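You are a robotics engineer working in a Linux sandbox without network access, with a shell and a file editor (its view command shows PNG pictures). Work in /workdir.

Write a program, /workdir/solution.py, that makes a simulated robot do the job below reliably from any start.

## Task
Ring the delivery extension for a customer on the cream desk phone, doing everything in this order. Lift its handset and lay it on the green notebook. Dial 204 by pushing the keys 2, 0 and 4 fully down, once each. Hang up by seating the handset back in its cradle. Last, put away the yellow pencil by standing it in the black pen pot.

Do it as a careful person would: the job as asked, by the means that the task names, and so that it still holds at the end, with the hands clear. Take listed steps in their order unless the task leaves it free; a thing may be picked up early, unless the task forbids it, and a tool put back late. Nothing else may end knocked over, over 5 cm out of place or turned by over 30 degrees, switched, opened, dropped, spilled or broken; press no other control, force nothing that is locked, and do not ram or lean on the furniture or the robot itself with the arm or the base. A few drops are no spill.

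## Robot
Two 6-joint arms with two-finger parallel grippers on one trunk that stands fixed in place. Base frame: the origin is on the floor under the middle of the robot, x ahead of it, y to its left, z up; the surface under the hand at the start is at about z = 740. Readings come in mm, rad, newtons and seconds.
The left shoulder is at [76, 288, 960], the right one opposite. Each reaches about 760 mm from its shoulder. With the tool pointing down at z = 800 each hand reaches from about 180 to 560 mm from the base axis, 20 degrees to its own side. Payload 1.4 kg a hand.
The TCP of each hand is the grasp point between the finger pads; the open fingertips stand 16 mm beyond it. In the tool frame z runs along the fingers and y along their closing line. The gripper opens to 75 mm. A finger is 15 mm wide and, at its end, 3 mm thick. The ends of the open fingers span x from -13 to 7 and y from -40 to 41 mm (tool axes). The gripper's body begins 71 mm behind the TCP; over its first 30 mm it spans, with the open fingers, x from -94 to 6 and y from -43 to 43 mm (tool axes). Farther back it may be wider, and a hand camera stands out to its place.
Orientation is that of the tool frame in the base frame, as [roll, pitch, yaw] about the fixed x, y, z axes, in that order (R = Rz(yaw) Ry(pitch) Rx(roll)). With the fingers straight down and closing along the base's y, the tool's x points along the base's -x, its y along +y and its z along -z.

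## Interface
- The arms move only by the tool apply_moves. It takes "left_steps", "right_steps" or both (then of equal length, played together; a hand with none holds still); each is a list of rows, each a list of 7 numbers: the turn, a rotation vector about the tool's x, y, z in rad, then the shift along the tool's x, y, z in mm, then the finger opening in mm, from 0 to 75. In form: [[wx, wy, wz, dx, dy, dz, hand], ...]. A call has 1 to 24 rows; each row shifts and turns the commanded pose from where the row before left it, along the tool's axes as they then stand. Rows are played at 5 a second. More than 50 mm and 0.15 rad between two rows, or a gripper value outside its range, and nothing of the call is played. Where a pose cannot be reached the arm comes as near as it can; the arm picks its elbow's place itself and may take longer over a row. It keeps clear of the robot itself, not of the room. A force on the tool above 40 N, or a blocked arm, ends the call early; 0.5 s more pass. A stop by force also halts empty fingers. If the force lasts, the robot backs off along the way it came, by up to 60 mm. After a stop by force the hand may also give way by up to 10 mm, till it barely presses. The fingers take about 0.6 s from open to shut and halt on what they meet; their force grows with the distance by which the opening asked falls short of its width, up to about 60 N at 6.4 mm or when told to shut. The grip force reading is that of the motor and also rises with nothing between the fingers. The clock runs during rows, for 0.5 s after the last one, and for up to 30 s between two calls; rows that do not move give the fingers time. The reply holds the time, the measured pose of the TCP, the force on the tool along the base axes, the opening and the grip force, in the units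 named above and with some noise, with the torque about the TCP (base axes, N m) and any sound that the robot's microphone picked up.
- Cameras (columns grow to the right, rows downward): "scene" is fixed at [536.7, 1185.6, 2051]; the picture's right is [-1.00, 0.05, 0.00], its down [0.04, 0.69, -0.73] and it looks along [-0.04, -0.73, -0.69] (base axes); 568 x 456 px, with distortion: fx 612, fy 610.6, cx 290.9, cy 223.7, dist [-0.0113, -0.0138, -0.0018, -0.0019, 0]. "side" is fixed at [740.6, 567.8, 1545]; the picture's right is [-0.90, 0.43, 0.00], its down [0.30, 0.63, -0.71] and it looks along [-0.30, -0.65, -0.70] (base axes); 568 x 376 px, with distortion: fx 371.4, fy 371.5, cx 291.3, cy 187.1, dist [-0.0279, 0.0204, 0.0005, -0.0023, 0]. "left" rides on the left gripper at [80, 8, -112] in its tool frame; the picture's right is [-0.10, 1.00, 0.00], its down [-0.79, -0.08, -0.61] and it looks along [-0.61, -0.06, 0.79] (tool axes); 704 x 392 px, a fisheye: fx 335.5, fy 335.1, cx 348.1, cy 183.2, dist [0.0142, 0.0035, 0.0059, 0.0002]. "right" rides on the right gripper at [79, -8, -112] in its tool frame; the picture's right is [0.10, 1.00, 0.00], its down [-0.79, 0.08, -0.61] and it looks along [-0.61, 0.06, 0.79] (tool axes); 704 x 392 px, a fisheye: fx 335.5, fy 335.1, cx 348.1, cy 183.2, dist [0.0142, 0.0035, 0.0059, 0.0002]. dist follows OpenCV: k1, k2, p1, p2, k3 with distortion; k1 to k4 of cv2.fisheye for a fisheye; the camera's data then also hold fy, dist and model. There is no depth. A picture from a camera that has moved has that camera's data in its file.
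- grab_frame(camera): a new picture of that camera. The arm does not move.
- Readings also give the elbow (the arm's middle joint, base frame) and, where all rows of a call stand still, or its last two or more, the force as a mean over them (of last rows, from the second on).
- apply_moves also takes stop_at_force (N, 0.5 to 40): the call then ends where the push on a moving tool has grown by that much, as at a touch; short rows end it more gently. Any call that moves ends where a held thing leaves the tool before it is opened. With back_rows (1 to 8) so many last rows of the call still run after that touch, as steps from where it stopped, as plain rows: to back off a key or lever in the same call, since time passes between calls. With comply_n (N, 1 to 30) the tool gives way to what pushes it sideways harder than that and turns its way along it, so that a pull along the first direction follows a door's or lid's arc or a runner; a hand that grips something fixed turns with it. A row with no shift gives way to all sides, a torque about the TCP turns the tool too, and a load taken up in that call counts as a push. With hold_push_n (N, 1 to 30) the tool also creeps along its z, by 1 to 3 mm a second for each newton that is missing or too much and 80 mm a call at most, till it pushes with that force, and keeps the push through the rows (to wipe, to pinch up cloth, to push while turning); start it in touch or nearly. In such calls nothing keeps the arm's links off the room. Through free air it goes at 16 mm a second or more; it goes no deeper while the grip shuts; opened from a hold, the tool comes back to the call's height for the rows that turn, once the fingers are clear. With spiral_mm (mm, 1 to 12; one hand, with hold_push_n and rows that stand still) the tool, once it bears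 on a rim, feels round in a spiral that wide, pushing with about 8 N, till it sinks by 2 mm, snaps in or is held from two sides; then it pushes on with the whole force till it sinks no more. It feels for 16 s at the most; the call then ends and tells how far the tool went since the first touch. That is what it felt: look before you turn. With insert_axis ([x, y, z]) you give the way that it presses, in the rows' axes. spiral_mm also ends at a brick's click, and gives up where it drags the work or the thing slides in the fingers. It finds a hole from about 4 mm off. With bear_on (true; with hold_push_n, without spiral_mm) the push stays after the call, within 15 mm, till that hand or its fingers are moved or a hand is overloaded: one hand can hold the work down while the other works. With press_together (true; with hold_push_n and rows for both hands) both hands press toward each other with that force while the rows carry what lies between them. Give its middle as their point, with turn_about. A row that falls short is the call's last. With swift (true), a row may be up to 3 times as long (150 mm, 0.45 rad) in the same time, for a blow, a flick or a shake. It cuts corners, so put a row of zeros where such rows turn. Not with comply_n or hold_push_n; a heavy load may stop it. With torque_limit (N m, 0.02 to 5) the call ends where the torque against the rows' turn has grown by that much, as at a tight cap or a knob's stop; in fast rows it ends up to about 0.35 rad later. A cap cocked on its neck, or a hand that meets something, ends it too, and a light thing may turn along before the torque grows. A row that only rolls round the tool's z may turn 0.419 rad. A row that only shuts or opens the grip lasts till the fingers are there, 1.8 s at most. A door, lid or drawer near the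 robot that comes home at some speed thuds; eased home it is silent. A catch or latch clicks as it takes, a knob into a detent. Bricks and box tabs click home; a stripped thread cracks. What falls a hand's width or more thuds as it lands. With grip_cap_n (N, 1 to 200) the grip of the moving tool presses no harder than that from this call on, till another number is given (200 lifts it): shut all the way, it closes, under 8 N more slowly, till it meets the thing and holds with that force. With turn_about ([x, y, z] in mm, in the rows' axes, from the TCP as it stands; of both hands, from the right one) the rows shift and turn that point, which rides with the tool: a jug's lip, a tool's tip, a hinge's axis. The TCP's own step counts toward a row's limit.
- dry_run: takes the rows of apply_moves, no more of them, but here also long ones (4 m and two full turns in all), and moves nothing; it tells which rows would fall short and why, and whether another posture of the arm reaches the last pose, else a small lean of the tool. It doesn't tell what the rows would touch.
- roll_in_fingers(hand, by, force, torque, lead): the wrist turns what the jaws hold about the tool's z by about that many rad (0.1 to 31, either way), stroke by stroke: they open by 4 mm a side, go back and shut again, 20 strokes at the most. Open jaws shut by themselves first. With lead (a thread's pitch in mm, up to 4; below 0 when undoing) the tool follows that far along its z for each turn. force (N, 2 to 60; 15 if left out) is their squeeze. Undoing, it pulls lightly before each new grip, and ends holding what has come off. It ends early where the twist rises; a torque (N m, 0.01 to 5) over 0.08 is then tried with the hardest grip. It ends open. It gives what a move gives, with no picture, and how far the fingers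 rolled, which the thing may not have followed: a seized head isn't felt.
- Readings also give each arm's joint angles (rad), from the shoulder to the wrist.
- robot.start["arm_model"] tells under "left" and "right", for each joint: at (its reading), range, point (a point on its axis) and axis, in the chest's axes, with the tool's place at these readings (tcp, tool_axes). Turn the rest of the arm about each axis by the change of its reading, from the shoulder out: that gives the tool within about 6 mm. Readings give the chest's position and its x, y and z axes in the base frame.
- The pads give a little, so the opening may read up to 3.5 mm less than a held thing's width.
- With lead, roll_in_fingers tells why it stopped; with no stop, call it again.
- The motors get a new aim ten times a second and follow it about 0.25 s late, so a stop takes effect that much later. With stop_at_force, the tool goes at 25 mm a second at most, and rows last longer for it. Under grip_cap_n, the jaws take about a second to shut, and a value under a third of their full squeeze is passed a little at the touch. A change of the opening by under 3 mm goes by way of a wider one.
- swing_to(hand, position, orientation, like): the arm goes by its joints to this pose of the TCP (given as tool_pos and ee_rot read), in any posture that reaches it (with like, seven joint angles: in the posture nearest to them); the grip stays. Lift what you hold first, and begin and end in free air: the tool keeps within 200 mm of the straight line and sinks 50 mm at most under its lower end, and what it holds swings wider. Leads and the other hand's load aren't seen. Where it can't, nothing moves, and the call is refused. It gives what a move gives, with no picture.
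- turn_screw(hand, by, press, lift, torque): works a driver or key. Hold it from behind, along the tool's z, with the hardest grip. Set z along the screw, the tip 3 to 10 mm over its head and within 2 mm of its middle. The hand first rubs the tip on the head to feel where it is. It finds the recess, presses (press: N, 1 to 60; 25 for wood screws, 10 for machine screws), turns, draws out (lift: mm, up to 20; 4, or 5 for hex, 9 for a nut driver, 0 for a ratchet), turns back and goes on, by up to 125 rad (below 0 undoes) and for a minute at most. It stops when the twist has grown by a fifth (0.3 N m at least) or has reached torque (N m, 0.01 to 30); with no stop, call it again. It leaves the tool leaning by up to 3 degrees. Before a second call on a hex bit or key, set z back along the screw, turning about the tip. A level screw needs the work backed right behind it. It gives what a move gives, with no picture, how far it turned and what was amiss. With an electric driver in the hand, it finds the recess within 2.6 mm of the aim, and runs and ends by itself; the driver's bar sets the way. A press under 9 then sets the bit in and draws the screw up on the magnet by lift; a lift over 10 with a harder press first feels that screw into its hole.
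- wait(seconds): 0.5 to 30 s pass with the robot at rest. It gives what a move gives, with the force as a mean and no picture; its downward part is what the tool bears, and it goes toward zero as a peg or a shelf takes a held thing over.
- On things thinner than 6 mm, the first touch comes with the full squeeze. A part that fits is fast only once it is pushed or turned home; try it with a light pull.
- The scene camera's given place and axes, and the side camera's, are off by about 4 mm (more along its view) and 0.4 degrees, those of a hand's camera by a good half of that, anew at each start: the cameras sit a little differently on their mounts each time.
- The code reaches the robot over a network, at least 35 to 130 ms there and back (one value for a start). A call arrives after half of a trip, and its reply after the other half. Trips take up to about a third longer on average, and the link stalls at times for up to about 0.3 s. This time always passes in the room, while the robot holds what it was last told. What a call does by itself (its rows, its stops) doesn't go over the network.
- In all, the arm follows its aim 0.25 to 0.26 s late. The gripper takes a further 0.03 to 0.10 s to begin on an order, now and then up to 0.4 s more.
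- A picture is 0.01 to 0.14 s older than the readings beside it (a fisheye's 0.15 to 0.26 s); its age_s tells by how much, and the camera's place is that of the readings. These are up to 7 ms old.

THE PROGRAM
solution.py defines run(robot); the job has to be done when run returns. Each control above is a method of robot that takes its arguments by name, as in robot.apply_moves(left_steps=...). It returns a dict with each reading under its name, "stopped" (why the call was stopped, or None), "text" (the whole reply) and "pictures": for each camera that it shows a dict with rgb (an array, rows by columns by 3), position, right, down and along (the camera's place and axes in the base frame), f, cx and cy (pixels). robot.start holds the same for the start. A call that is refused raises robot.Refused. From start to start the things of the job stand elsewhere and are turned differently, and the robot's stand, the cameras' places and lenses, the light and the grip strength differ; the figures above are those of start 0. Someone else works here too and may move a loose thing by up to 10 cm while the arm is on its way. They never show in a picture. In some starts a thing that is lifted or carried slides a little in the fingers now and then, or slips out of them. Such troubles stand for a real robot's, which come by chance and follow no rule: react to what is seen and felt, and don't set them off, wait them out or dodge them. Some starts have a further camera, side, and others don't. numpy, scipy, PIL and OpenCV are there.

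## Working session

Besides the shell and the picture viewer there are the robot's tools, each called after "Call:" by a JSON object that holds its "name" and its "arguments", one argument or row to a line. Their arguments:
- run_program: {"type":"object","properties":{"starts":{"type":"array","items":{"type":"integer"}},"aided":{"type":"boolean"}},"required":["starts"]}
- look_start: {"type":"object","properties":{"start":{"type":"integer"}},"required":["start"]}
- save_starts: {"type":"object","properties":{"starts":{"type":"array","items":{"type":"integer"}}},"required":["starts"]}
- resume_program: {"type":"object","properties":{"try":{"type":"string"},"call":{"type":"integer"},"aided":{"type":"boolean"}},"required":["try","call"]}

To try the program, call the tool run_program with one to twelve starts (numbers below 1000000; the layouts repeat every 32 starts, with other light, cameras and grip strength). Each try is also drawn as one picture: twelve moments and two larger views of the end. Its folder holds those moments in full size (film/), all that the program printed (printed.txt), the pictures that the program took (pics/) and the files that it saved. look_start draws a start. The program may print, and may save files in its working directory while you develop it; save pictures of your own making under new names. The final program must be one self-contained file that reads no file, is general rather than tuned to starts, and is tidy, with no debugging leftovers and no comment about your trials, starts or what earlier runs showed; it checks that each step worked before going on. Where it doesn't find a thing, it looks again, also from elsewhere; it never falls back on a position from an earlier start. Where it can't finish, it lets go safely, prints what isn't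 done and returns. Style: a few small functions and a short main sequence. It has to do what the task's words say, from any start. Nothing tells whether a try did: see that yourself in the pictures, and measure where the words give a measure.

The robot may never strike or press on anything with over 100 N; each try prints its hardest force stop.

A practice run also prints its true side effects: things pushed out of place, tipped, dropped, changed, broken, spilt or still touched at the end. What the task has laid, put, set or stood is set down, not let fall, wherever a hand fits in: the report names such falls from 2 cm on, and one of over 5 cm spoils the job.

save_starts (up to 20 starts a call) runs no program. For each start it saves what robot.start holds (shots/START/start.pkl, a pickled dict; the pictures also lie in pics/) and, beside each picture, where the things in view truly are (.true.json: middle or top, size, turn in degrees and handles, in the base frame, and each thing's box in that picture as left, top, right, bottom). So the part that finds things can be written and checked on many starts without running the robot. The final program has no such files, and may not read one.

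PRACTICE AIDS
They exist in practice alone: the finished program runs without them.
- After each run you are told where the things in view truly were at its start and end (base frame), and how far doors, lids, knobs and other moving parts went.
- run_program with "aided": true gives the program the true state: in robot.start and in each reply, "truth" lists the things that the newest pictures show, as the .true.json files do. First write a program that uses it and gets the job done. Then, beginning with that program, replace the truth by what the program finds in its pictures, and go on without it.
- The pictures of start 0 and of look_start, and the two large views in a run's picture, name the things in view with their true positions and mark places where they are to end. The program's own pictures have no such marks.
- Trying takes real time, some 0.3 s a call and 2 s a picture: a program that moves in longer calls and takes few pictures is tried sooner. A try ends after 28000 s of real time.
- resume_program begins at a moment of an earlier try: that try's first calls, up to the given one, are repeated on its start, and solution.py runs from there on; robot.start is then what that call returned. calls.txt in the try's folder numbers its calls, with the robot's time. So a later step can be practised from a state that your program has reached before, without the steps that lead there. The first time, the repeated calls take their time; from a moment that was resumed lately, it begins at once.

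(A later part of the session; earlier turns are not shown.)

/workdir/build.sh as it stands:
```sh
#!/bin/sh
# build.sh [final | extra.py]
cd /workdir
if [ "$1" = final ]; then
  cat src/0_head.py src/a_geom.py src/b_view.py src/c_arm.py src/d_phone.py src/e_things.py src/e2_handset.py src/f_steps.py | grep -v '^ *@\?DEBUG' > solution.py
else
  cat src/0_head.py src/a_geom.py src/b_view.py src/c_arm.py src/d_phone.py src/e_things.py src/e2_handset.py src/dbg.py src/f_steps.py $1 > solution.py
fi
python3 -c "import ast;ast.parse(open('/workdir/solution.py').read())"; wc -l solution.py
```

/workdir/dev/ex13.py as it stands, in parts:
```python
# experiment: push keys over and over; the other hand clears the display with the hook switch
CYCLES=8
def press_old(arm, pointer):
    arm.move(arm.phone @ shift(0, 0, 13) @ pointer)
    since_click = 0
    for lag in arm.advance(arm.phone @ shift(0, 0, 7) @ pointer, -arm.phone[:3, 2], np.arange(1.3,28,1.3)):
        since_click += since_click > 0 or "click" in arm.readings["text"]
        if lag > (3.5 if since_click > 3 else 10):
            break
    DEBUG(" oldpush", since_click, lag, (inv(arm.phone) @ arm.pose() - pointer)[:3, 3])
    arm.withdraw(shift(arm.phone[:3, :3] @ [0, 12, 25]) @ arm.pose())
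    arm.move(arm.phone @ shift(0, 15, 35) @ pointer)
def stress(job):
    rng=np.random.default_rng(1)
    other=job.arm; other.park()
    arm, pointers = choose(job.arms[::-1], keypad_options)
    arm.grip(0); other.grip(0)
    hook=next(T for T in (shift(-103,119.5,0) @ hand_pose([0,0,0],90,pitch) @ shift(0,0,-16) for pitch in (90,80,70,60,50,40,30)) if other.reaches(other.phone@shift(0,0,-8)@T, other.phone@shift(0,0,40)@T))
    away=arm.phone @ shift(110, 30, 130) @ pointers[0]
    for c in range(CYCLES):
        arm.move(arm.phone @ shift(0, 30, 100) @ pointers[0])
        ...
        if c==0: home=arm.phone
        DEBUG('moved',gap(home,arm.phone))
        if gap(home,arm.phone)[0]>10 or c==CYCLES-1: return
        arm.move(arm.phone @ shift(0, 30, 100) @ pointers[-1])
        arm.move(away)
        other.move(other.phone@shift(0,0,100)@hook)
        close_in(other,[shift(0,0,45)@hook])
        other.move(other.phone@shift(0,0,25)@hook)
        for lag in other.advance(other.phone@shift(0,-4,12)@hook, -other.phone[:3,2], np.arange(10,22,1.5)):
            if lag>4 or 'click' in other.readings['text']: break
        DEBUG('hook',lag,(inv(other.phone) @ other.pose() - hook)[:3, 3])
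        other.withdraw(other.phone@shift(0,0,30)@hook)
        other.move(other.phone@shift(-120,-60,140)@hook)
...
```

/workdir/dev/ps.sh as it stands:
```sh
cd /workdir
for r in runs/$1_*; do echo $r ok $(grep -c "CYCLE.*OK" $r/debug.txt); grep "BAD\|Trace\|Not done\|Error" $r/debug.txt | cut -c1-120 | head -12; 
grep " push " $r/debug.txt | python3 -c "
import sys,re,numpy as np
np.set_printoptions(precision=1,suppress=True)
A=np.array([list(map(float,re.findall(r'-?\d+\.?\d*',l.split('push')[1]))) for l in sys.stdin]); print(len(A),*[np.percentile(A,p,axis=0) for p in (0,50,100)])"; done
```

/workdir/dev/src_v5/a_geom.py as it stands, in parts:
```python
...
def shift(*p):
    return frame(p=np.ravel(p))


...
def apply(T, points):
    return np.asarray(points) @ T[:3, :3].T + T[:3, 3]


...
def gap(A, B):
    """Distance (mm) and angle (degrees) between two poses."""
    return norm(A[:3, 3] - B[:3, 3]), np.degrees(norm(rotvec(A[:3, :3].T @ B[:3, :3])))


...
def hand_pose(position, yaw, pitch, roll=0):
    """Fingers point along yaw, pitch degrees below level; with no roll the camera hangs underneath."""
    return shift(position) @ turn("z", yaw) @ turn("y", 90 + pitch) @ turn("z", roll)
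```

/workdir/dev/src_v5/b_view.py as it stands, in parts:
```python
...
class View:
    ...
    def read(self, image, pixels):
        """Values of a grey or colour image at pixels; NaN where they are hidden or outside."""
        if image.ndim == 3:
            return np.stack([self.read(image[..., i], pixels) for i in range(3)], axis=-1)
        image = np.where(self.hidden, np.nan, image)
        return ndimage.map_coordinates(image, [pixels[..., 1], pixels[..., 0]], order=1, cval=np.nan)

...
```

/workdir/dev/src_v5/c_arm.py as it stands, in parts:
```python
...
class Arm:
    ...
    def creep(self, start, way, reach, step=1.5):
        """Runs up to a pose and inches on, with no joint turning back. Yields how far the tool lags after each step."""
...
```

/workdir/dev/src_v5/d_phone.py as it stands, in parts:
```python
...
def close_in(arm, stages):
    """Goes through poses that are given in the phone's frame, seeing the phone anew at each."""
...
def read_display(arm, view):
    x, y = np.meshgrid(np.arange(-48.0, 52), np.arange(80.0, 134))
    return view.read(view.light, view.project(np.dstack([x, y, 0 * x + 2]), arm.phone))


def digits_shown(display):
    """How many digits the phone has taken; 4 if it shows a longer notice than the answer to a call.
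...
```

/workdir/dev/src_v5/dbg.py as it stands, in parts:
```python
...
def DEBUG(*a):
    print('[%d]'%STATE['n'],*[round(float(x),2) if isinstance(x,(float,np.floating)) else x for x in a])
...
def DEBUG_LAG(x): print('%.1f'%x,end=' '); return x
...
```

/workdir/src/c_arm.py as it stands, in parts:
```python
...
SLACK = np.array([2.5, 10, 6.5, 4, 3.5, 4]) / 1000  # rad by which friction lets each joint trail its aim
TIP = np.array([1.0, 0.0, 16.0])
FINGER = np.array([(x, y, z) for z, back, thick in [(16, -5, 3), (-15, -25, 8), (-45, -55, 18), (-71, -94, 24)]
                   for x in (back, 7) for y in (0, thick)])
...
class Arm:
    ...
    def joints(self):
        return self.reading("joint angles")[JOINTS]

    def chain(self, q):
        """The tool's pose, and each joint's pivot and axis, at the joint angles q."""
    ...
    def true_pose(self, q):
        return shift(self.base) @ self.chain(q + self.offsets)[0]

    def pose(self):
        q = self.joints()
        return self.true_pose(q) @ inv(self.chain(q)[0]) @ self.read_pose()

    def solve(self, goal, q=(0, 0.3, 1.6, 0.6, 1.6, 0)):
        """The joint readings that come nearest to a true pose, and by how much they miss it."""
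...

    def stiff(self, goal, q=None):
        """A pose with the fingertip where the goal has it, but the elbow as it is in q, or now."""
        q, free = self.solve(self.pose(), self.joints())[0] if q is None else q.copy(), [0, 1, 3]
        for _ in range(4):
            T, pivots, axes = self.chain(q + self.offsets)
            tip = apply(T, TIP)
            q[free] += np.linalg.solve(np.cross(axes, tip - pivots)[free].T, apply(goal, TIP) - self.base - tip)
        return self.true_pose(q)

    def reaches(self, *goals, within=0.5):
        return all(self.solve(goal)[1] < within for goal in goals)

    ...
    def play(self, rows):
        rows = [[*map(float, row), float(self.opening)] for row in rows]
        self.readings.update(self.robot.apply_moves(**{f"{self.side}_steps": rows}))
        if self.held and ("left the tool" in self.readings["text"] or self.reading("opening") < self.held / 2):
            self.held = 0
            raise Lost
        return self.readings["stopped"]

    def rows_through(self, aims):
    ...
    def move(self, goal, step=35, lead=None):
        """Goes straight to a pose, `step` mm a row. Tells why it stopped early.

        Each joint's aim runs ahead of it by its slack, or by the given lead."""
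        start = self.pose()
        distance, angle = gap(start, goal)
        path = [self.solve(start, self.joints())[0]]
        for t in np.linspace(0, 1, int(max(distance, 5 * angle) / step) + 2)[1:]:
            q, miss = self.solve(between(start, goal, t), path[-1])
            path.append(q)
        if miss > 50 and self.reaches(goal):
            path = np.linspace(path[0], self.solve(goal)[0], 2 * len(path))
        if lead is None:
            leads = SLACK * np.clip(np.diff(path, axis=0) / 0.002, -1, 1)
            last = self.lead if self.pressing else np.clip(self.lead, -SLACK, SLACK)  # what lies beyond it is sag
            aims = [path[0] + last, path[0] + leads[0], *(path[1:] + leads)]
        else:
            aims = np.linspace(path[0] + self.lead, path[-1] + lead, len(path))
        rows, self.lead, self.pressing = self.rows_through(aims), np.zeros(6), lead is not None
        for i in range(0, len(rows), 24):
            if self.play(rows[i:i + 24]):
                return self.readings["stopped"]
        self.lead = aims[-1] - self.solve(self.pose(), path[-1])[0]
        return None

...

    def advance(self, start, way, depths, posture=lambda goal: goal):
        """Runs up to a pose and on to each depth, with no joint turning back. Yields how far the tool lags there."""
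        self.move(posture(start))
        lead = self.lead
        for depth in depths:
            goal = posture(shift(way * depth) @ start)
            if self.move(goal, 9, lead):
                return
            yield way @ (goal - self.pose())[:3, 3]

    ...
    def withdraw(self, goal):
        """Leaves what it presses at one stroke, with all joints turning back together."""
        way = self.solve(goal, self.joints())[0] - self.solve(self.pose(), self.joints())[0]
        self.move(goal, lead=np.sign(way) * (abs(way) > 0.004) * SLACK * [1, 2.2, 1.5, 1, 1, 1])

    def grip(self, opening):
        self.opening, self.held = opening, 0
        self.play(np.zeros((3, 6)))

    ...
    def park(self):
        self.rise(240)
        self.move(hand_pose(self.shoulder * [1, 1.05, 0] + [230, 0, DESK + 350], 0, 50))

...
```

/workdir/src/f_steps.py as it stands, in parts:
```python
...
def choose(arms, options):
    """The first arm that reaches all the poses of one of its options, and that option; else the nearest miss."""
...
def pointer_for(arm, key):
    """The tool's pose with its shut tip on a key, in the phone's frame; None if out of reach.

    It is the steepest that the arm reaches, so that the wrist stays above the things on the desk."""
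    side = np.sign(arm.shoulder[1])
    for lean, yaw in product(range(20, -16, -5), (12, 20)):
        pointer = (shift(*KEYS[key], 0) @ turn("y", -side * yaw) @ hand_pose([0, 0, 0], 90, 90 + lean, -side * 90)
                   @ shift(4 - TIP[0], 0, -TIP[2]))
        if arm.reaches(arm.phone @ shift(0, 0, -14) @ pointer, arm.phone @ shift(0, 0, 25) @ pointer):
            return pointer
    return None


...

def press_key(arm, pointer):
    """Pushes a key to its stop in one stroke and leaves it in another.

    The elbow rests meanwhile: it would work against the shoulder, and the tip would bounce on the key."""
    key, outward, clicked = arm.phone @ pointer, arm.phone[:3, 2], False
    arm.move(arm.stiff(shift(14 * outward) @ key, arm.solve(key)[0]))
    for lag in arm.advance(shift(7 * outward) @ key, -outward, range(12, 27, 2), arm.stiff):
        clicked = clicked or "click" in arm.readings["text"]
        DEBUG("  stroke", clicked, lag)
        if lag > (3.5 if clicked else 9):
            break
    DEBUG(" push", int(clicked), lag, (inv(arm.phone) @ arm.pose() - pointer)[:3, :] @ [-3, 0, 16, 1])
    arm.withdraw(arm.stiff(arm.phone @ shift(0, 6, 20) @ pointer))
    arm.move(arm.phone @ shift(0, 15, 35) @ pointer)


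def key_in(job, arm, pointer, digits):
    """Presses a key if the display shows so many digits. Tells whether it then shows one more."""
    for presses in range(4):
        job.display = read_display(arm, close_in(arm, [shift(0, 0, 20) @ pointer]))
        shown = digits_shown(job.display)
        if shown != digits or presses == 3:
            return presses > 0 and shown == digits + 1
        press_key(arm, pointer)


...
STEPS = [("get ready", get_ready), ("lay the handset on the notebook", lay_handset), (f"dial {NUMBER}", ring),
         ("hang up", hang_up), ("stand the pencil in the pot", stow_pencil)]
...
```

Call:
{"name": "resume_program", "arguments": {
  "try": "032_start242",
  "call": 104
}}

```text
start 242: the program ran to its end; ended at 208 s after 59 calls; force stops 0; side effects: none; picture: runs/033_start242/film.png
truly, at the start (base frame, mm): coaching phone handset middle [681.0, 139.0, 856.0], turned -90.0 degrees; notebook middle [362.0, 312.0, 746.0], turned -56.0 degrees; coaching phone two key middle [676.0, 36.0, 823.0], slid to 0.0 (shut 0.0, open 2.0); coaching phone zero key middle [641.0, 36.0, 780.0], slid to 0.0 (shut 0.0, open 2.0); coaching phone four key middle [665.0, 57.0, 809.0], slid to 0.0 (shut 0.0, open 2.0); coaching phone cradle top [696.0, 139.0, 844.0], turned -90.0 degrees; pencil middle [350.0, -41.0, 743.0], turned -180.0 degrees; pen pot middle [398.0, -224.0, 787.0], turned -70.0 degrees; ballpoint middle [373.0, -220.0, 805.0], turned 20.0 degrees; ballpoint middle [415.0, -205.0, 805.0], turned 20.0 degrees; sponge middle [560.0, -260.0, 756.0]; ticket card middle [570.0, -430.0, 740.0], turned -87.0 degrees; mug middle [590.0, -120.0, 787.0], turned 20.0 degrees; ink pad middle [714.0, -270.0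, 748.0], turned -90.0 degrees; extension card middle [560.0, -590.0, 740.0], turned -94.0 degrees; pencil middle [715.0, -445.0, 743.0], turned 178.0 degrees
truly, at the end (base frame, mm): coaching phone handset middle [365.0, 303.0, 777.0], turned -71.0 degrees; notebook middle [362.0, 312.0, 746.0], turned -56.0 degrees; coaching phone two key middle [676.0, 36.0, 823.0], slid to 0.0 (shut 0.0, open 2.0); coaching phone zero key middle [641.0, 36.0, 780.0], slid to 0.0 (shut 0.0, open 2.0); coaching phone four key middle [665.0, 57.0, 809.0], slid to 0.0 (shut 0.0, open 2.0); coaching phone cradle top [696.0, 139.0, 844.0], turned -90.0 degrees; pencil middle [350.0, -41.0, 743.0], turned -180.0 degrees; pen pot middle [398.0, -224.0, 787.0], turned -70.0 degrees; coaching phone three key middle [676.0, 15.0, 823.0], slid to 0.0 (shut 0.0, open 2.0); coaching phone one key middle [676.0, 57.0, 823.0], slid to 0.0 (shut 0.0, open 2.0); coaching phone five key middle [665.0, 36.0, 809.0], slid to 0.0 (shut 0.0, open 2.0); coaching phone six key middle [665.0, 15.0, 809.0], slid to 0.0 (shut 0.0, open 2.0); coaching phone eight key middle [653.0, 36.0, 795.0], slid to 0.0 (shut 0.0, open 2.0); coaching phone nine key middle [653.0, 15.0, 795.0], slid to 0.0 (shut 0.0, open 2.0); coaching phone seven key middle [653.0, 57.0, 795.0], slid to 0.0 (shut 0.0, open 2.0); coaching phone mail key middle [676.0, 88.0, 823.0], slid to 0.0 (shut 0.0, open 2.0)
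truly, parts that move: coaching phone two key slides from 0 (shut) to 2 (open) mm: 0 at the start, 0 to 0 on the way, 0 at the end; coaching phone zero key slides from 0 (shut) to 2 (open) mm: 0 at the start, 0 to 0 on the way, 0 at the end; coaching phone four key slides from 0 (shut) to 2 (open) mm: 0 at the start, 0 to 0 on the way, 0 at the end; coaching phone redial key slides from 0 (shut) to 2 (open) mm: 0 at the start, 0 to 0 on the way, 0 at the end; coaching phone star key slides from 0 (shut) to 2 (open) mm: 0 at the start, 0 to 0 on the way, 0 at the end; coaching phone seven key slides from 0 (shut) to 2 (open) mm: 0 at the start, 0 to 0 on the way, 0 at the end; coaching phone mail key slides from 0 (shut) to 2 (open) mm: 0 at the start, 0 to 0 on the way, 0 at the end; coaching phone eight key slides from 0 (shut) to 2 (open) mm: 0 at the start, 0 to 0 on the way, 0 at the end
```

```bash
cd /workdir; cat runs/033_start242/debug.txt
```

```text
-1 8 [  2. -12.  23.  -4.   0.] -2.32
0.26 10 [-2.  0.  2.  0.  0.] 0.63
0.26 10 [  0.   1. -16.   2.   0.] -1.21
0.26 10 [ -2.   2. -11.   0.  -2.] 0.02
0.26 10 [ -2.  19. -35.   5.   0.] 3.24
0.26 10 [-3.  9. -5.  0. -1.] 2.69
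0.2 1 [0. 0. 0. 0. 0.] 0.0
0.2 1 [ 0.  5. -7.  0.  0.] 1.48
0.2 1 [0. 0. 0. 0. 0.] 0.01
0.2 1 [0. 0. 0. 0. 0.] 0.0
0.2 1 [ 0.  4. -5.  2.  0.] 0.36
0.2 1 [ 0.  0. -2.  0.  0.] 0.08
0.2 1 [0. 0. 0. 0. 0.] 0.0
0.2 1 [0. 0. 0. 2. 0.] -0.06
0.2 1 [0. 0. 0. 0. 0.] 0.08
0.2 1 [0. 0. 0. 0. 0.] 0.19
0.2 1 [0. 0. 0. 0. 0.] 0.0
0.2 1 [0. 0. 0. 0. 0.] 0.0
0.2 1 [-2.  5. -9.  2.  0.] 0.96
0.2 1 [0. 0. 0. 0. 0.] 0.08
0.2 1 [0. 0. 0. 0. 0.] 0.0
0.2 1 [0. 2. 0. 0. 0.] 0.08
0.2 1 [0. 0. 0. 0. 0.] 0.0
0.2 1 [ 0.  0. -1.  0.  0.] 0.0
0.2 1 [ 0.  1. -2.  0.  0.] 0.57
0.2 1 [0. 0. 0. 0. 0.] 0.08
0.2 1 [  0.   7. -10.   3.  -2.] 1.04
0.2 1 [ 0. -1.  0.  0.  2.] -0.12
0.2 1 [ 0.  1.  0.  0. -2.] 0.0
0.2 1 [0. 0. 0. 0. 0.] 0.0
0.2 1 [ 0.  2. -2.  0.  2.] 0.72
0.2 1 [ 0.  0.  0.  0. -2.] 0.0
0.2 1 [0. 0. 0. 0. 0.] 0.0
0.2 1 [0. 0. 0. 0. 0.] 0.08
0.2 1 [ 0.  2. -2.  0.  0.] 0.0
0.2 1 [0. 0. 0. 2. 0.] 0.15
-1 19 [  5. -54. 110. -26.   2.] -7.59
0.52 5 [ 0.  0. -2.  0.  0.] 0.28
0.52 5 [-1.  2. -1.  1.  0.] 0.37
0.52 5 [  0.   0. -14.   2.   0.] -1.29
0.52 5 [  0.   7. -23.   2.   0.] -0.22
1.3 1 [  0.   5. -11.   2.   0.] 0.76
1.3 1 [ -2.  10. -12.   1.   0.] 2.3
1.3 1 [-2.  6. -7.  0. -2.] 1.59
1.3 1 [ 0.  5. -7.  2.  2.] 0.81
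1.3 1 [ 0.  3. -2.  0. -2.] 0.82
1.3 1 [  0.   9. -15.   5.   0.] 1.35
-1 18 [  5. -54. 106. -19.   2.] -7.31
0.13 10 [ 0.  2.  0. -2.  0.] 0.01
0.13 10 [ 0.  0. -2.  0.  0.] 0.01
0.13 10 [ 0.  0. -1.  2.  0.] -0.46
0.13 10 [ 0.  0. -2.  0.  0.] -0.05
0.13 10 [ 0.  0. -9.  0.  0.] -0.96
0.13 10 [ 0.  0. -5.  0.  0.] -0.32
0.13 10 [ 0.  1. -7.  0.  0.] -0.23
0.13 10 [ 0.  0. -2.  0.  0.] 0.01
0.13 10 [  0.   7. -12.   2.   0.] 0.2
0.13 10 [ 0.  6. -7.  0.  0.] 1.32
```

```bash
cd /workdir && python3 - <<'E'
import sys
sys.path.insert(0,'dev'); from ed import *
s=open('src/c_arm.py').read()
a=s.index('    def stiff('); b=s.index('    def reaches(')
s=s[:a]+'''    def angles(self):
        return self.solve(self.pose(), self.joints())[0]

'''+s[b:]
a=s.index('    def advance('); b=s.index('    def grip(')
s=s[:a]+'''    def advance(self, goals, way, lead):
        """Goes from pose to pose with no joint turning back. Yields how far the tool lags along a way at each."""
        for goal in goals:
            if self.move(goal, 7, lead):
                return
            yield way @ (goal - self.pose())[:3, 3]

    def touch(self, start, way, reach, give=4):
        """Inches on until something holds the tool up."""
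        self.move(start)
        for lag in self.advance([shift(way * depth) @ start for depth in range(2, reach, 2)], way, self.lead):
            DEBUG_LAG(lag)
            if lag > give:
                break

    def line_up(self, point):
        """Turns base and wrist until the shoulder alone can swing the nib to a point. Returns the angles there."""
        for tries in range(6):
            now, there, free = self.angles(), self.angles(), [0, 1, 3]
            for _ in range(3):
                T, pivots, axes = self.chain(there + self.offsets)
                there[free] += np.linalg.solve(np.cross(axes, apply(T, NIB) - pivots)[free].T,
                                               point - self.base - apply(T, NIB))
            ready = self.true_pose(there + SHOULDER * (now - there))
            DEBUG("   line up", ((there - now) * 1000)[free], gap(ready, self.pose())[0])
            if gap(ready, self.pose())[0] < 1.5 or tries == 5:
                return now + SHOULDER * (there - now)
            self.move(ready, 7)

'''+s[b:]
s=s.replace('path = [self.solve(start, self.joints())[0]]','path = [self.angles()]')
s=s.replace('''TIP = np.array([1.0, 0.0, 16.0])
''','''SHOULDER = np.array([0, 1, 0, 0, 0, 0])
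TIP = np.array([1.0, 0.0, 16.0])
NIB = np.array([-3.0, 0.0, 16.0])  # the part of the shut fingers that meets a key
''')
open('src/c_arm.py','w').write(s)
s=open('src/f_steps.py').read()
s=s.replace("@ shift(4 - TIP[0], 0, -TIP[2]))","@ shift(-NIB))")
a=s.index('def press_key'); b=s.index('def key_in')
s=s[:a]+'''def press_key(arm, pointer):
    """Pushes a key to its stop by the shoulder alone: with the elbow working against it, the nib would bounce."""
    arm.move(arm.true_pose(arm.solve(arm.phone @ pointer)[0] - 0.033 * SHOULDER), 15)
    on_key, clicked = arm.line_up(apply(arm.phone @ shift(0, 1.5, 0) @ pointer, NIB)), False
    goals = [arm.true_pose(on_key + beyond * SHOULDER) for beyond in np.arange(0.008, 0.07, 0.004)]
    for lag in arm.advance(goals, -arm.phone[:3, 2], SLACK * [0, 1, 0.6, 0, 0, 0]):
        clicked = clicked or "click" in arm.readings["text"]
        DEBUG("  stroke", clicked, lag, apply(inv(arm.phone) @ arm.pose(), NIB) - apply(pointer, NIB), (arm.angles() - on_key) * 1000)
        if lag > (3.5 if clicked else 10):
            break
    DEBUG(" push", int(clicked), lag, apply(inv(arm.phone) @ arm.pose(), NIB) - apply(pointer, NIB))
    arm.move(arm.true_pose(arm.angles() - 0.05 * SHOULDER), lead=-2 * SLACK * SHOULDER)
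    arm.move(arm.phone @ shift(0, 15, 35) @ pointer)


'''+s[b:]
open('src/f_steps.py','w').write(s)
s=open('dev/ex13.py').read()
a=s.index('def press_old'); b=s.index('def stress')
s=s[:a]+s[b:]
s=s.replace('''        for lag in other.advance(other.phone@shift(0,-4,12)@hook, -other.phone[:3,2], np.arange(10,22,1.5)):''','''        other.move(other.phone@shift(0,-2,12)@hook)
        for lag in other.advance([other.phone@shift(0,-2,z)@hook for z in np.arange(4,-10,-1.5)], -other.phone[:3,2], other.lead):''')
s=s.replace("other.withdraw(other.phone@shift(0,0,30)@hook)","other.move(other.phone@shift(0,0,30)@hook)").replace("CYCLES=8","CYCLES=10")
open('dev/ex13.py','w').write(s)
E
grep -n "withdraw" src/*.py; grep -n "^def shift" -A4 src/a_geom.py; ./build.sh dev/ex13.py
```

```text
17:def shift(*p):
18-    return frame(p=np.ravel(p))
19-
20-
21-def turn(axis, degrees):
1317 solution.py
```

Call:
{"name": "run_program", "arguments": {
  "starts": [242]
}}

```text
start 242: the program ran to its end; ended at 559 s after 520 calls; force stops 0; side effects: none; picture: runs/034_start242/film.png
truly, at the start (base frame, mm): coaching phone handset middle [681.0, 139.0, 856.0], turned -90.0 degrees; notebook middle [362.0, 312.0, 746.0], turned -56.0 degrees; coaching phone two key middle [676.0, 36.0, 823.0], slid to 0.0 (shut 0.0, open 2.0); coaching phone zero key middle [641.0, 36.0, 780.0], slid to 0.0 (shut 0.0, open 2.0); coaching phone four key middle [665.0, 57.0, 809.0], slid to 0.0 (shut 0.0, open 2.0); coaching phone cradle top [696.0, 139.0, 844.0], turned -90.0 degrees; pencil middle [350.0, -41.0, 743.0], turned -180.0 degrees; pen pot middle [398.0, -224.0, 787.0], turned -70.0 degrees; ballpoint middle [373.0, -220.0, 805.0], turned 20.0 degrees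; ballpoint middle [415.0, -205.0, 805.0], turned 20.0 degrees; sponge middle [560.0, -260.0, 756.0]; ticket card middle [570.0, -430.0, 740.0], turned -87.0 degrees; mug middle [590.0, -120.0, 787.0], turned 20.0 degrees; ink pad middle [714.0, -270.0, 748.0], turned -90.0 degrees; extension card middle [560.0, -590.0, 740.0], turned -94.0 degrees; pencil middle [715.0, -445.0, 743.0], turned 178.0 degrees
truly, at the end (base frame, mm): coaching phone handset middle [362.0, 301.0, 777.0], turned -71.0 degrees; notebook middle [362.0, 312.0, 746.0], turned -56.0 degrees; coaching phone two key middle [677.0, 36.0, 823.0], slid to 0.0 (shut 0.0, open 2.0); coaching phone zero key middle [641.0, 36.0, 780.0], slid to 0.0 (shut 0.0, open 2.0); coaching phone four key middle [665.0, 57.0, 809.0], slid to 0.0 (shut 0.0, open 2.0); coaching phone cradle top [696.0, 139.0, 844.0], turned -90.0 degrees; pencil middle [350.0, -41.0, 743.0], turned -180.0 degrees; pen pot middle [398.0, -224.0, 787.0], turned -70.0 degrees; ballpoint middle [373.0, -220.0, 805.0], turned 20.0 degrees; ballpoint middle [415.0, -205.0, 805.0], turned 20.0 degrees; sponge middle [560.0, -260.0, 756.0]
truly, parts that move: coaching phone two key slides from 0 (shut) to 2 (open) mm: 0 at the start, 0 to 1.5 on the way, 0 at the end; coaching phone zero key slides from 0 (shut) to 2 (open) mm: 0 at the start, 0 to 1.5 on the way, 0 at the end; coaching phone four key slides from 0 (shut) to 2 (open) mm: 0 at the start, 0 to 1.5 on the way, 0 at the end; coaching phone redial key slides from 0 (shut) to 2 (open) mm: 0 at the start, 0 to 0 on the way, 0 at the end; coaching phone star key slides from 0 (shut) to 2 (open) mm: 0 at the start, 0 to 0 on the way, 0 at the end; coaching phone seven key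 slides from 0 (shut) to 2 (open) mm: 0 at the start, 0 to 0 on the way, 0 at the end; coaching phone mail key slides from 0 (shut) to 2 (open) mm: 0 at the start, 0 to 0 on the way, 0 at the end; coaching phone eight key slides from 0 (shut) to 2 (open) mm: 0 at the start, 0 to 0 on the way, 0 at the end
```

```bash
cd /workdir && sh dev/ps.sh 034; grep "CYCLE\|line up\|stroke\|moved" runs/034_start242/debug.txt | sed 's/np.float64//g' | cut -c1-110 | head -64
```

```text
runs/034_start242 ok 3
[255] CYCLE 3 right [0, 1, 2] [0, 1, 4] BAD
[295] CYCLE 4 right [1, 2, 0] [0, 2, 4] BAD
[337] CYCLE 5 right [2, 0, 1] [0, 2, 4] BAD
[377] CYCLE 6 right [0, 1, 2] [0, 2, 4] BAD
[429] CYCLE 7 right [1, 2, 0] [0, 2, 4] BAD
[471] CYCLE 8 right [2, 0, 1] [0, 2, 4] BAD
[516] CYCLE 9 right [0, 1, 2] [0, 2, 4] BAD
20 [ 1.   3.6 -1.8 -2.9 -1.8] [ 1.   3.9 -0.2  1.9 -0.8] [1.  4.4 1.2 4.3 0.8]
[107]    line up [ 1.1 34.6 -9.1] 2.35
[108]    line up [ 0.5 36.6 -6.1] 1.53
[109]    line up [ 0.7 36.6  6.3] 1.63
[110]    line up [ 1.  36.1  9.7] 2.48
[111]    line up [ 0.5 35.9 -7.1] 1.77
[112]    line up [ 1.3 37.7  6.2] 1.77
[113]   stroke True 2.27 [ 0.3  3.5 -0.8] [-0.9  1.5 -0.3 -3.9 -2.2 -3.2]
[114]   stroke True 3.73 [ 0.4  3.7 -0.7] [ -1.    5.9 -14.8  12.4  -1.8  -1.7]
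[122]    line up [ -0.4  34.3 -12.5] 3.07
[123]    line up [-1.1 34.4 -5.5] 1.56
[124]    line up [-0.4 34.3 -4. ] 1.03
[125]   stroke True 3.31 [-1.1  3.   1.1] [ 1.1 -2.4 -0.6 -4.2  0.4 -0.6]
[126]   stroke True 4.15 [-1.7  3.1  0.8] [  0.8  -1.9   1.8 -10.9  -2.5  -0.8]
[135] CYCLE 0 right [0, 1, 2] [0, 1, 2] OK
[135] moved ((0.0), (0.0))
[156]    line up [-0.6 29.   8.9] 2.19
[157]    line up [-0.7 27.9 -2.3] 0.73
[158]   stroke True 2.66 [-0.9  2.4  0.5] [ 0.7  0.7 -4.6  0.   0.9  0.4]
[159]   stroke True 3.61 [-1.1  1.9  0.3] [ 0.3  3.1 -8.2  2.8 -1.4  0. ]
[165]    line up [-3.  30.   6.7] 2.64
[166]    line up [-0.6 33.7  3.7] 0.98
[167]   stroke True 1.74 [-1.1  2.6 -0.8] [ -0.5   8.6 -16.8   9.2  -1.   -3.6]
[168]   stroke True 3.08 [-1.1  2.6 -0.8] [ -0.4   8.8 -17.3   9.4  -0.9  -3.5]
[169]   stroke True 4.01 [-1.   2.5 -1.2] [ -0.8   8.9 -14.8   4.9  -0.7  -4.1]
[174] CYCLE 1 right [1, 2, 0] [0, 1, 2] OK
[174] moved ((3.125299043430585), (0.5802558492448778))
[193]    line up [-3.1 30.3  3.4] 2.31
[194]    line up [ 1.8 31.3 10.4] 2.87
[195]    line up [-0.2 32.1 -1.8] 0.46
[196]   stroke True 1.16 [ 0.4 -0.3 -1.5] [ -0.9   2.4   5.3 -10.3  -0.4  -2.3]
[197]   stroke True 2.15 [ 0.9 -0.4 -1.9] [-1.6  3.9  2.  -6.7 -0.8 -1.8]
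[198]   stroke True 3.73 [ 1.   0.2 -1.6] [ -2.3   1.6   6.1 -10.9  -2.   -1.2]
[205]    line up [  0.1  42.7 -12.3] 3.01
[206]    line up [ 1.1 41.9  3.3] 1.14
[207]   stroke True 2.48 [ 0.5  2.  -0.5] [ -0.3   6.3 -16.4  17.8  -1.4  -1.2]
[208]   stroke True 3.86 [ 0.4  2.  -0.5] [ -0.2   5.7 -14.6  15.6  -1.   -1.2]
[216] CYCLE 2 right [2, 0, 1] [0, 1, 2] OK
[216] moved ((3.671050863915621), (0.5300384441182092))
[235]    line up [ 0.2 34.6  4.6] 1.15
[236]   stroke True 3.21 [-1.7  4.3  0.4] [ 1.8  1.5 -4.6 -2.8  2.  -0.8]
[237]   stroke True 4.17 [-1.8  4.3 -0. ] [ 1.7  4.  -8.4 -1.6  1.9 -0.9]
[244]    line up [ -5.8  26.5 -12. ] 4.93
[245]    line up [ 1.7 28.6 -1.8] 1.18
[246]   stroke True 2.29 [ 0.9  0.4 -0.5] [-1.6  3.4 -5.2  4.9 -8.2 -4.8]
[247]   stroke True 3.29 [ 0.8  0.2 -0.7] [-1.   4.7 -7.2  6.1 -6.3 -5.3]
[248]   stroke True 4.36 [ 0.8  0.1 -0.8] [-0.8  3.4 -2.5  0.9 -5.6 -5.3]
[255] CYCLE 3 right [0, 1, 2] [0, 1, 4] BAD
[255] moved ((1.8582767349098825), (0.49254109727615797))
[274]    line up [-1.7 33.5 -9.6] 2.65
[275]    line up [-0.9 34.   5.7] 1.49
[276]   stroke True 2.85 [-1.9  2.2  0.5] [ 2.1  2.7 -7.8  8.9  2.   0.3]
[277]   stroke True 3.95 [-1.8  2.2  0.4] [  1.    6.3 -16.7  17.4  -1.4   0.8]
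[285]    line up [-4.9 35.3 -0.8] 3.45
[286]    line up [ 0.1 36.9  1.4] 0.34
[287]   stroke True 1.96 [ 0.   0.8 -0.8] [ 0.1  1.9  1.2 -2.9  0.8 -2.1]
[288]   stroke True 3.28 [-0.2  0.6 -0.8] [ 0.2  2.   2.3 -4.6 -0.5 -0.7]
[289]   stroke True 4.39 [ 0.   0.8 -1.1] [-0.1  3.3 -0.7 -2.4  0.7 -2.2]
[295] CYCLE 4 right [1, 2, 0] [0, 2, 4] BAD
[295] moved ((4.1769902698855415), (0.8854043831162755))
[315]    line up [-3.4 33.4 -8.7] 3.22
[316]    line up [-0.  34.6  2.1] 0.51
[317]   stroke True 1.35 [-0.8  2.3 -1.3] [ -0.3   9.9 -17.1   7.1  -1.   -0.6]
[318]   stroke True 2.78 [-0.9  2.2 -1.3] [ -0.1   9.6 -16.6   6.8  -0.8  -0.4]
[319]   stroke True 3.88 [-1.2  1.9 -1.5] [  0.8   9.9 -14.1   2.5   1.2   0.6]
```

```bash
cd /workdir && grep "heard\|text height\|CYCLE\|hook" runs/034_start242/debug.txt | sed -n '22,62p' | cut -c1-70 | tr '\n' ';'; python3 - <<'E'
import glob,cv2,sys,numpy as np
fs=sorted(glob.glob(f'/workdir/runs/034_start242/pics/*right.png'))[12:30]
ims=[cv2.resize(np.ascontiguousarray(np.rot90(cv2.imread(f)[0:340,250:680])),None,fx=.75,fy=.75,interpolation=cv2.INTER_AREA) for f in fs]
for i,f in zip(ims,fs): cv2.putText(i,f.split('/')[-1],(5,15),0,0.5,(0,0,255))
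cv2.imwrite('/workdir/dev/g.png',np.vstack([np.hstack(ims[i:i+6]) for i in range(0,18,6)]))
E
```

```text
[216] CYCLE 2 right [2, 0, 1] [0, 1, 2] OK;[228]   ! 252.4 None ['heard: click'];[228] hook 1.28 [ 0.9 -1.1  0.8];[234] text height 36.67;[236]   ! 261.9 None ['heard: click'];[243] text height 26.25;[246]   ! 271.9 None ['heard: click'];[255] text height 10.29;[255] CYCLE 3 right [0, 1, 2] [0, 1, 4] BAD;[267]   ! 292.6 None ['heard: click'];[267] hook -0.19 [ 1.4 -1.6 -0.7];[273] text height 36.48;[276]   ! 303.3 None ['heard: click'];[284] text height 21.28;[287]   ! 314.4 None ['heard: click'];[295] text height 10.39;[295] CYCLE 4 right [1, 2, 0] [0, 2, 4] BAD;[307]   ! 333.5 None ['heard: click'];[307] hook -0.17 [-0.9 -3.6 -0.7];[314] text height 36.78;[317]   ! 345.2 None ['heard: click'];[325] text height 20.23;[327]   ! 355.2 None ['heard: click'];[337] text height 10.39;[337] CYCLE 5 right [2, 0, 1] [0, 2, 4] BAD;[348]   ! 376.5 None ['heard: click'];[348] hook -0.61 [ 0.2 -1.7  0.4];[354] text height 36.74;[357]   ! 386.9 None ['heard: click'];[367] text height 22.15;[370]   ! 399.7 None ['heard: click'];[377] text height 10.33;[377] CYCLE 6 right [0, 1, 2] [0, 2, 4] BAD;[391]   ! 420.1 None ['heard: click'];[391] hook -0.58 [ 0.8 -1.7  0.4];[400] text height 36.21;[403]   ! 434.2 None ['heard: click'];[414] text height 21.29;[421]   ! 452.6 None ['heard: click'];[429] text height 10.46;[429] CYCLE 7 right [1, 2, 0] [0, 2, 4] BAD;
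```

View /workdir/dev/g.png

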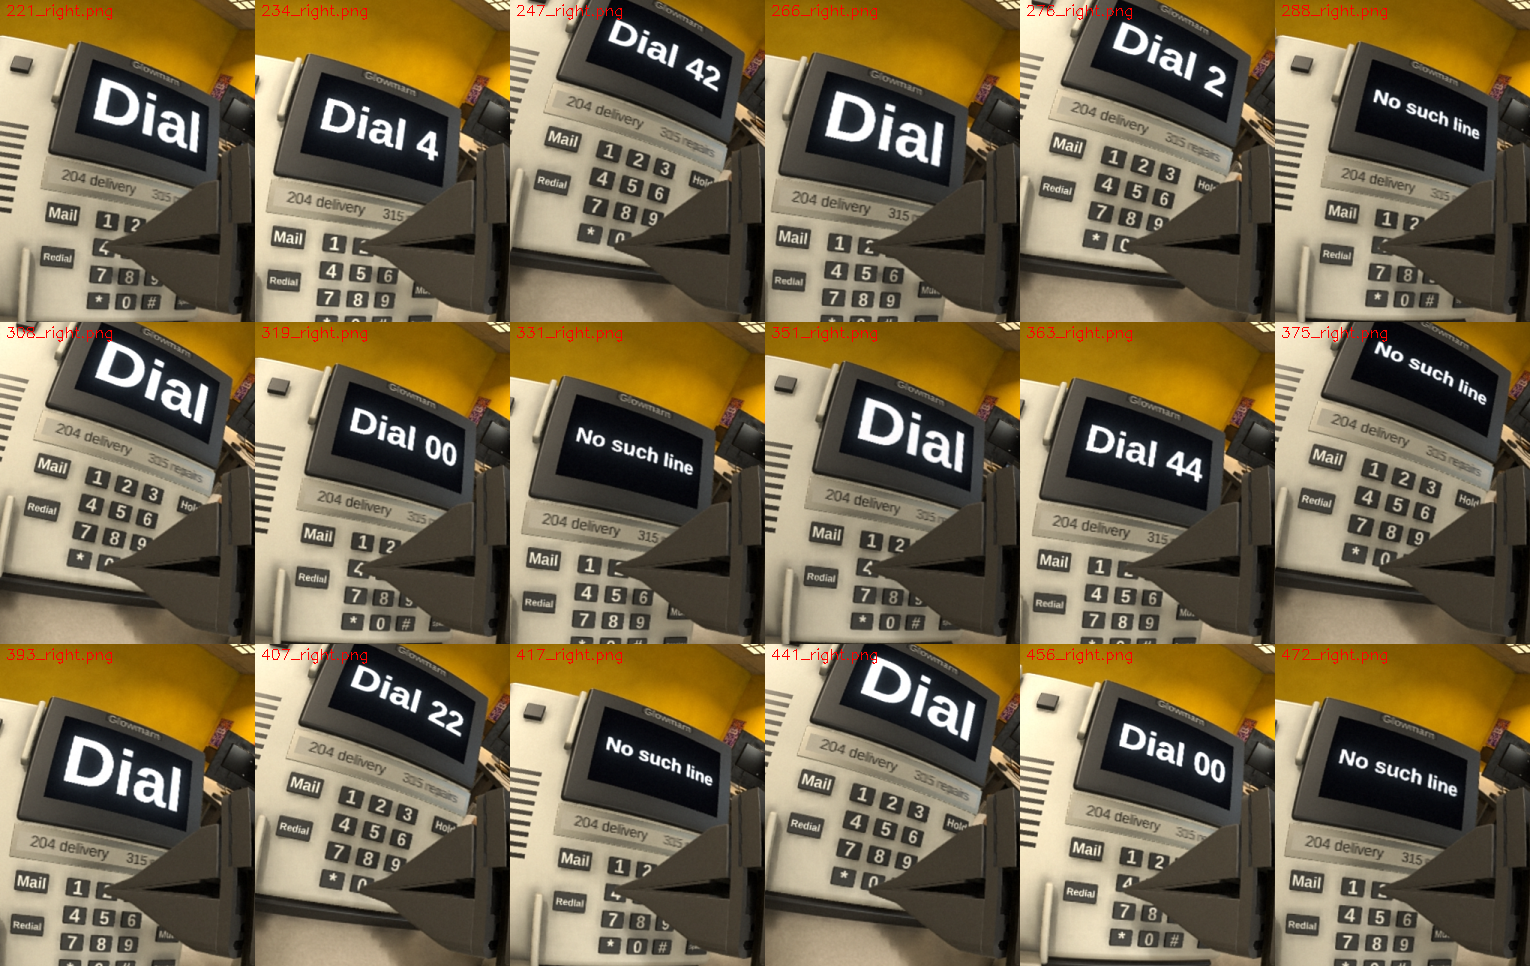

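```bash
cd /workdir && cp -r src dev/src_D && cp dev/src_v5/*.py src/ && cat > dev/ex14.py <<'E'

# experiment: push keys over and over; the other hand clears the display with the hook switch
def ramp(arm, goal, rows, lead):
    q0=arm.solve(arm.pose(),arm.joints())[0]; q1=arm.solve(goal,q0)[0]
    aims=np.linspace(q0+arm.lead,q1+lead,rows+1)
    arm.play(arm.rows_through(aims)); arm.pressing=True
    arm.lead=aims[-1]-arm.solve(arm.pose(),q1)[0]
def stroke(arm, pointer, top, first, more, need):
    arm.move(arm.phone @ shift(0, 0, 13) @ pointer)
    arm.move(arm.phone @ shift(0, 0, top) @ pointer)
    lead, clicked = arm.lead, False
    DEBUG("  top", (inv(arm.phone) @ arm.pose() - pointer)[:3, 3])
    for k in range(8):
        depth=first[0]+k*more[0]
        ramp(arm, arm.phone @ shift(0, 0, -depth) @ pointer, first[1] if k==0 else more[1], lead)
        off=(inv(arm.phone) @ arm.pose() - pointer)[:3, 3]; lag=depth+off[2]
        clicked |= "click" in arm.readings["text"]
        DEBUG("  stroke", clicked, lag, off)
        if lag>(need if clicked else 11): break
    DEBUG(" push", int(clicked), lag, off)
    arm.withdraw(shift(arm.phone[:3, :3] @ [0, 12, 25]) @ arm.pose())
    arm.move(arm.phone @ shift(0, 15, 35) @ pointer)
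def slow(arm,p): stroke(arm,p,7,(0,24),(2.5,10),3.5)
def fast(arm,p): stroke(arm,p,6,(8,1),(2,1),4)
PLAN=[slow]*12+[fast]*9
def stress(job):
    other=job.arm; other.park()
    arm, pointers = choose(job.arms[::-1], keypad_options)
    arm.grip(0); other.grip(0)
    hook=next(T for T in (shift(-103,119.5,0) @ hand_pose([0,0,0],90,pitch) @ shift(0,0,-16) for pitch in (90,80,70,60,50,40,30)) if other.reaches(other.phone@shift(0,0,-8)@T, other.phone@shift(0,0,40)@T))
    away=arm.phone @ shift(110, 30, 130) @ pointers[0]
    for c,press in enumerate(PLAN):
        arm.move(arm.phone @ shift(0, 30, 100) @ pointers[0])
        if c==0: close_in(arm, [shift(0, 10, 55) @ pointers[0]])
        order=[[0,1,2],[1,2,0],[2,0,1]][c%3]
        seen=[]
        for k in order:
            pointer = pointers[k]
            seen.append(int(digits_shown(read_display(arm, close_in(arm, [shift(0, 0, 20) @ pointer])))))
            if len(seen)<3 and seen[-1]<2: press(arm, pointer)
            else: break
        if c==0: home=arm.phone
        DEBUG('CYCLE', c, press.__name__, order, seen, 'OK' if seen==[0,1,2] else 'BAD', gap(home,arm.phone)[0])
        del VIEWS[:-1]
        if gap(home,arm.phone)[0]>14 or c==len(PLAN)-1: return
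        arm.move(arm.phone @ shift(0, 30, 100) @ pointers[-1])
        arm.move(away)
        other.move(other.phone@shift(0,0,100)@hook)
        if c%4==0: close_in(other,[shift(0,0,45)@hook])
        other.move(other.phone@shift(0,-2,25)@hook)
        for lag in other.creep(other.phone@shift(0,-2,7)@hook, -other.phone[:3,2], 24, 1.7):
            if lag>6 or 'click' in other.readings['text']: break
        DEBUG('hook',lag,(inv(other.phone) @ other.pose() - hook)[:3, 3])
        other.withdraw(other.phone@shift(0,0,30)@hook)
        other.move(other.phone@shift(-120,-60,140)@hook)
STEPS[2:]=[('dial',stress)]
E
./build.sh dev/ex14.py
```

```text
1321 solution.py
```

Call:
{"name": "run_program", "arguments": {
  "starts": [242]
}}

```text
start 242: the program ran to its end; ended at 846 s after 638 calls; force stops 0; side effects: none; picture: runs/035_start242/film.png
truly, at the start (base frame, mm): coaching phone handset middle [681.0, 139.0, 856.0], turned -90.0 degrees; notebook middle [362.0, 312.0, 746.0], turned -56.0 degrees; coaching phone two key middle [676.0, 36.0, 823.0], slid to 0.0 (shut 0.0, open 2.0); coaching phone zero key middle [641.0, 36.0, 780.0], slid to 0.0 (shut 0.0, open 2.0); coaching phone four key middle [665.0, 57.0, 809.0], slid to 0.0 (shut 0.0, open 2.0); coaching phone cradle top [696.0, 139.0, 844.0], turned -90.0 degrees; pencil middle [350.0, -41.0, 743.0], turned -180.0 degrees; pen pot middle [398.0, -224.0, 787.0], turned -70.0 degrees; ballpoint middle [373.0, -220.0, 805.0], turned 20.0 degrees; ballpoint middle [415.0, -205.0, 805.0], turned 20.0 degrees; sponge middle [560.0, -260.0, 756.0]; ticket card middle [570.0, -430.0, 740.0], turned -87.0 degrees; mug middle [590.0, -120.0, 787.0], turned 20.0 degrees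; ink pad middle [714.0, -270.0, 748.0], turned -90.0 degrees; extension card middle [560.0, -590.0, 740.0], turned -94.0 degrees; pencil middle [715.0, -445.0, 743.0], turned 178.0 degrees
truly, at the end (base frame, mm): coaching phone handset middle [362.0, 304.0, 777.0], turned -71.0 degrees; notebook middle [362.0, 312.0, 746.0], turned -56.0 degrees; coaching phone two key middle [685.0, 39.0, 823.0], slid to 0.0 (shut 0.0, open 2.0); coaching phone zero key middle [649.0, 38.0, 780.0], slid to 0.0 (shut 0.0, open 2.0); coaching phone four key middle [673.0, 60.0, 809.0], slid to 0.0 (shut 0.0, open 2.0); coaching phone cradle top [703.0, 142.0, 844.0], turned -89.0 degrees; pencil middle [350.0, -41.0, 743.0], turned -180.0 degrees; pen pot middle [398.0, -224.0, 787.0], turned -70.0 degrees; ballpoint middle [373.0, -220.0, 805.0], turned 20.0 degrees; ballpoint middle [415.0, -205.0, 805.0], turned 20.0 degrees; sponge middle [560.0, -260.0, 756.0]
truly, parts that move: coaching phone two key slides from 0 (shut) to 2 (open) mm: 0 at the start, 0 to 1.5 on the way, 0 at the end; coaching phone zero key slides from 0 (shut) to 2 (open) mm: 0 at the start, 0 to 1.5 on the way, 0 at the end; coaching phone four key slides from 0 (shut) to 2 (open) mm: 0 at the start, 0 to 1.5 on the way, 0 at the end; coaching phone redial key slides from 0 (shut) to 2 (open) mm: 0 at the start, 0 to 0 on the way, 0 at the end; coaching phone star key slides from 0 (shut) to 2 (open) mm: 0 at the start, 0 to 0 on the way, 0 at the end; coaching phone seven key slides from 0 (shut) to 2 (open) mm: 0 at the start, 0 to 0 on the way, 0 at the end; coaching phone mail key slides from 0 (shut) to 2 (open) mm: 0 at the start, 0 to 0 on the way, 0 at the end; coaching phone eight key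 slides from 0 (shut) to 2 (open) mm: 0 at the start, 0 to 0 on the way, 0 at the end
```

```bash
cd /workdir && sh dev/ps.sh 035; grep "CYCLE" runs/035_start242/debug.txt | cut -c1-110;  grep "top\|stroke" runs/035_start242/debug.txt | head -24
```

```text
runs/035_start242 ok 11
[528] CYCLE 10 slow [1, 2, 0] [0, 2] BAD 5.19
[604] CYCLE 12 fast [0, 1, 2] [0, 1, 4] BAD 11.06
Not done: dial (the phone was not found).
25 [ 1.   3.5 -2.1  0.4 -3.3] [ 1.   4.2 -0.5  1.3 -1.2] [1.  6.1 1.5 5.2 1.1]
[132] CYCLE 0 slow [0, 1, 2] [0, 1, 2] OK 0.0
[173] CYCLE 1 slow [1, 2, 0] [0, 1, 2] OK 3.58
[211] CYCLE 2 slow [2, 0, 1] [0, 1, 2] OK 2.24
[252] CYCLE 3 slow [0, 1, 2] [0, 1, 2] OK 4.98
[293] CYCLE 4 slow [1, 2, 0] [0, 1, 2] OK 6.45
[332] CYCLE 5 slow [2, 0, 1] [0, 1, 2] OK 4.91
[373] CYCLE 6 slow [0, 1, 2] [0, 1, 2] OK 5.18
[415] CYCLE 7 slow [1, 2, 0] [0, 1, 2] OK 7.35
[455] CYCLE 8 slow [2, 0, 1] [0, 1, 2] OK 5.38
[502] CYCLE 9 slow [0, 1, 2] [0, 1, 2] OK 5.12
[528] CYCLE 10 slow [1, 2, 0] [0, 2] BAD 5.19
[569] CYCLE 11 slow [2, 0, 1] [0, 1, 2] OK 6.71
[604] CYCLE 12 fast [0, 1, 2] [0, 1, 4] BAD 11.06
[111]   top [0.6 0.3 5.7]
[112]   stroke False 0.88 [0.5 0.8 0.9]
[113]   stroke True 1.87 [ 0.1  1.  -0.6]
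[114]   stroke True 3.85 [ 0.2  1.2 -1.2]
[123]   top [ 2.  -0.1  6.4]
[124]   stroke True 0.86 [0.2 0.6 0.9]
[125]   stroke True 2.62 [0.3 0.8 0.1]
[126]   stroke True 4.85 [ 0.2  1.  -0.2]
[153]   top [-0.2  2.1  7.1]
[154]   stroke True 0.92 [-0.8  1.   0.9]
[155]   stroke True 2.5 [-0.6  0.8  0. ]
[156]   stroke True 4.52 [-0.7  0.9 -0.5]
[164]   top [-0.1  2.8  8.5]
[165]   stroke False 0.51 [-1.2  0.9  0.5]
[166]   stroke True 1.75 [-1.2  1.3 -0.7]
[167]   stroke True 3.61 [-1.4  1.2 -1.4]
[190]   top [-1.3  2.4  7.7]
[191]   stroke False 0.28 [-0.9  0.3  0.3]
[192]   stroke True 1.44 [-1.2  0.1 -1.1]
[193]   stroke True 3.33 [-0.7 -0.4 -1.7]
[194]   stroke True 5.37 [-1.3  0.7 -2.1]
[203]   top [0.4 2.1 7.4]
[204]   stroke False 0.89 [-0.7 -0.2  0.9]
[205]   stroke True 2.8 [-1.  -0.1  0.3]
```

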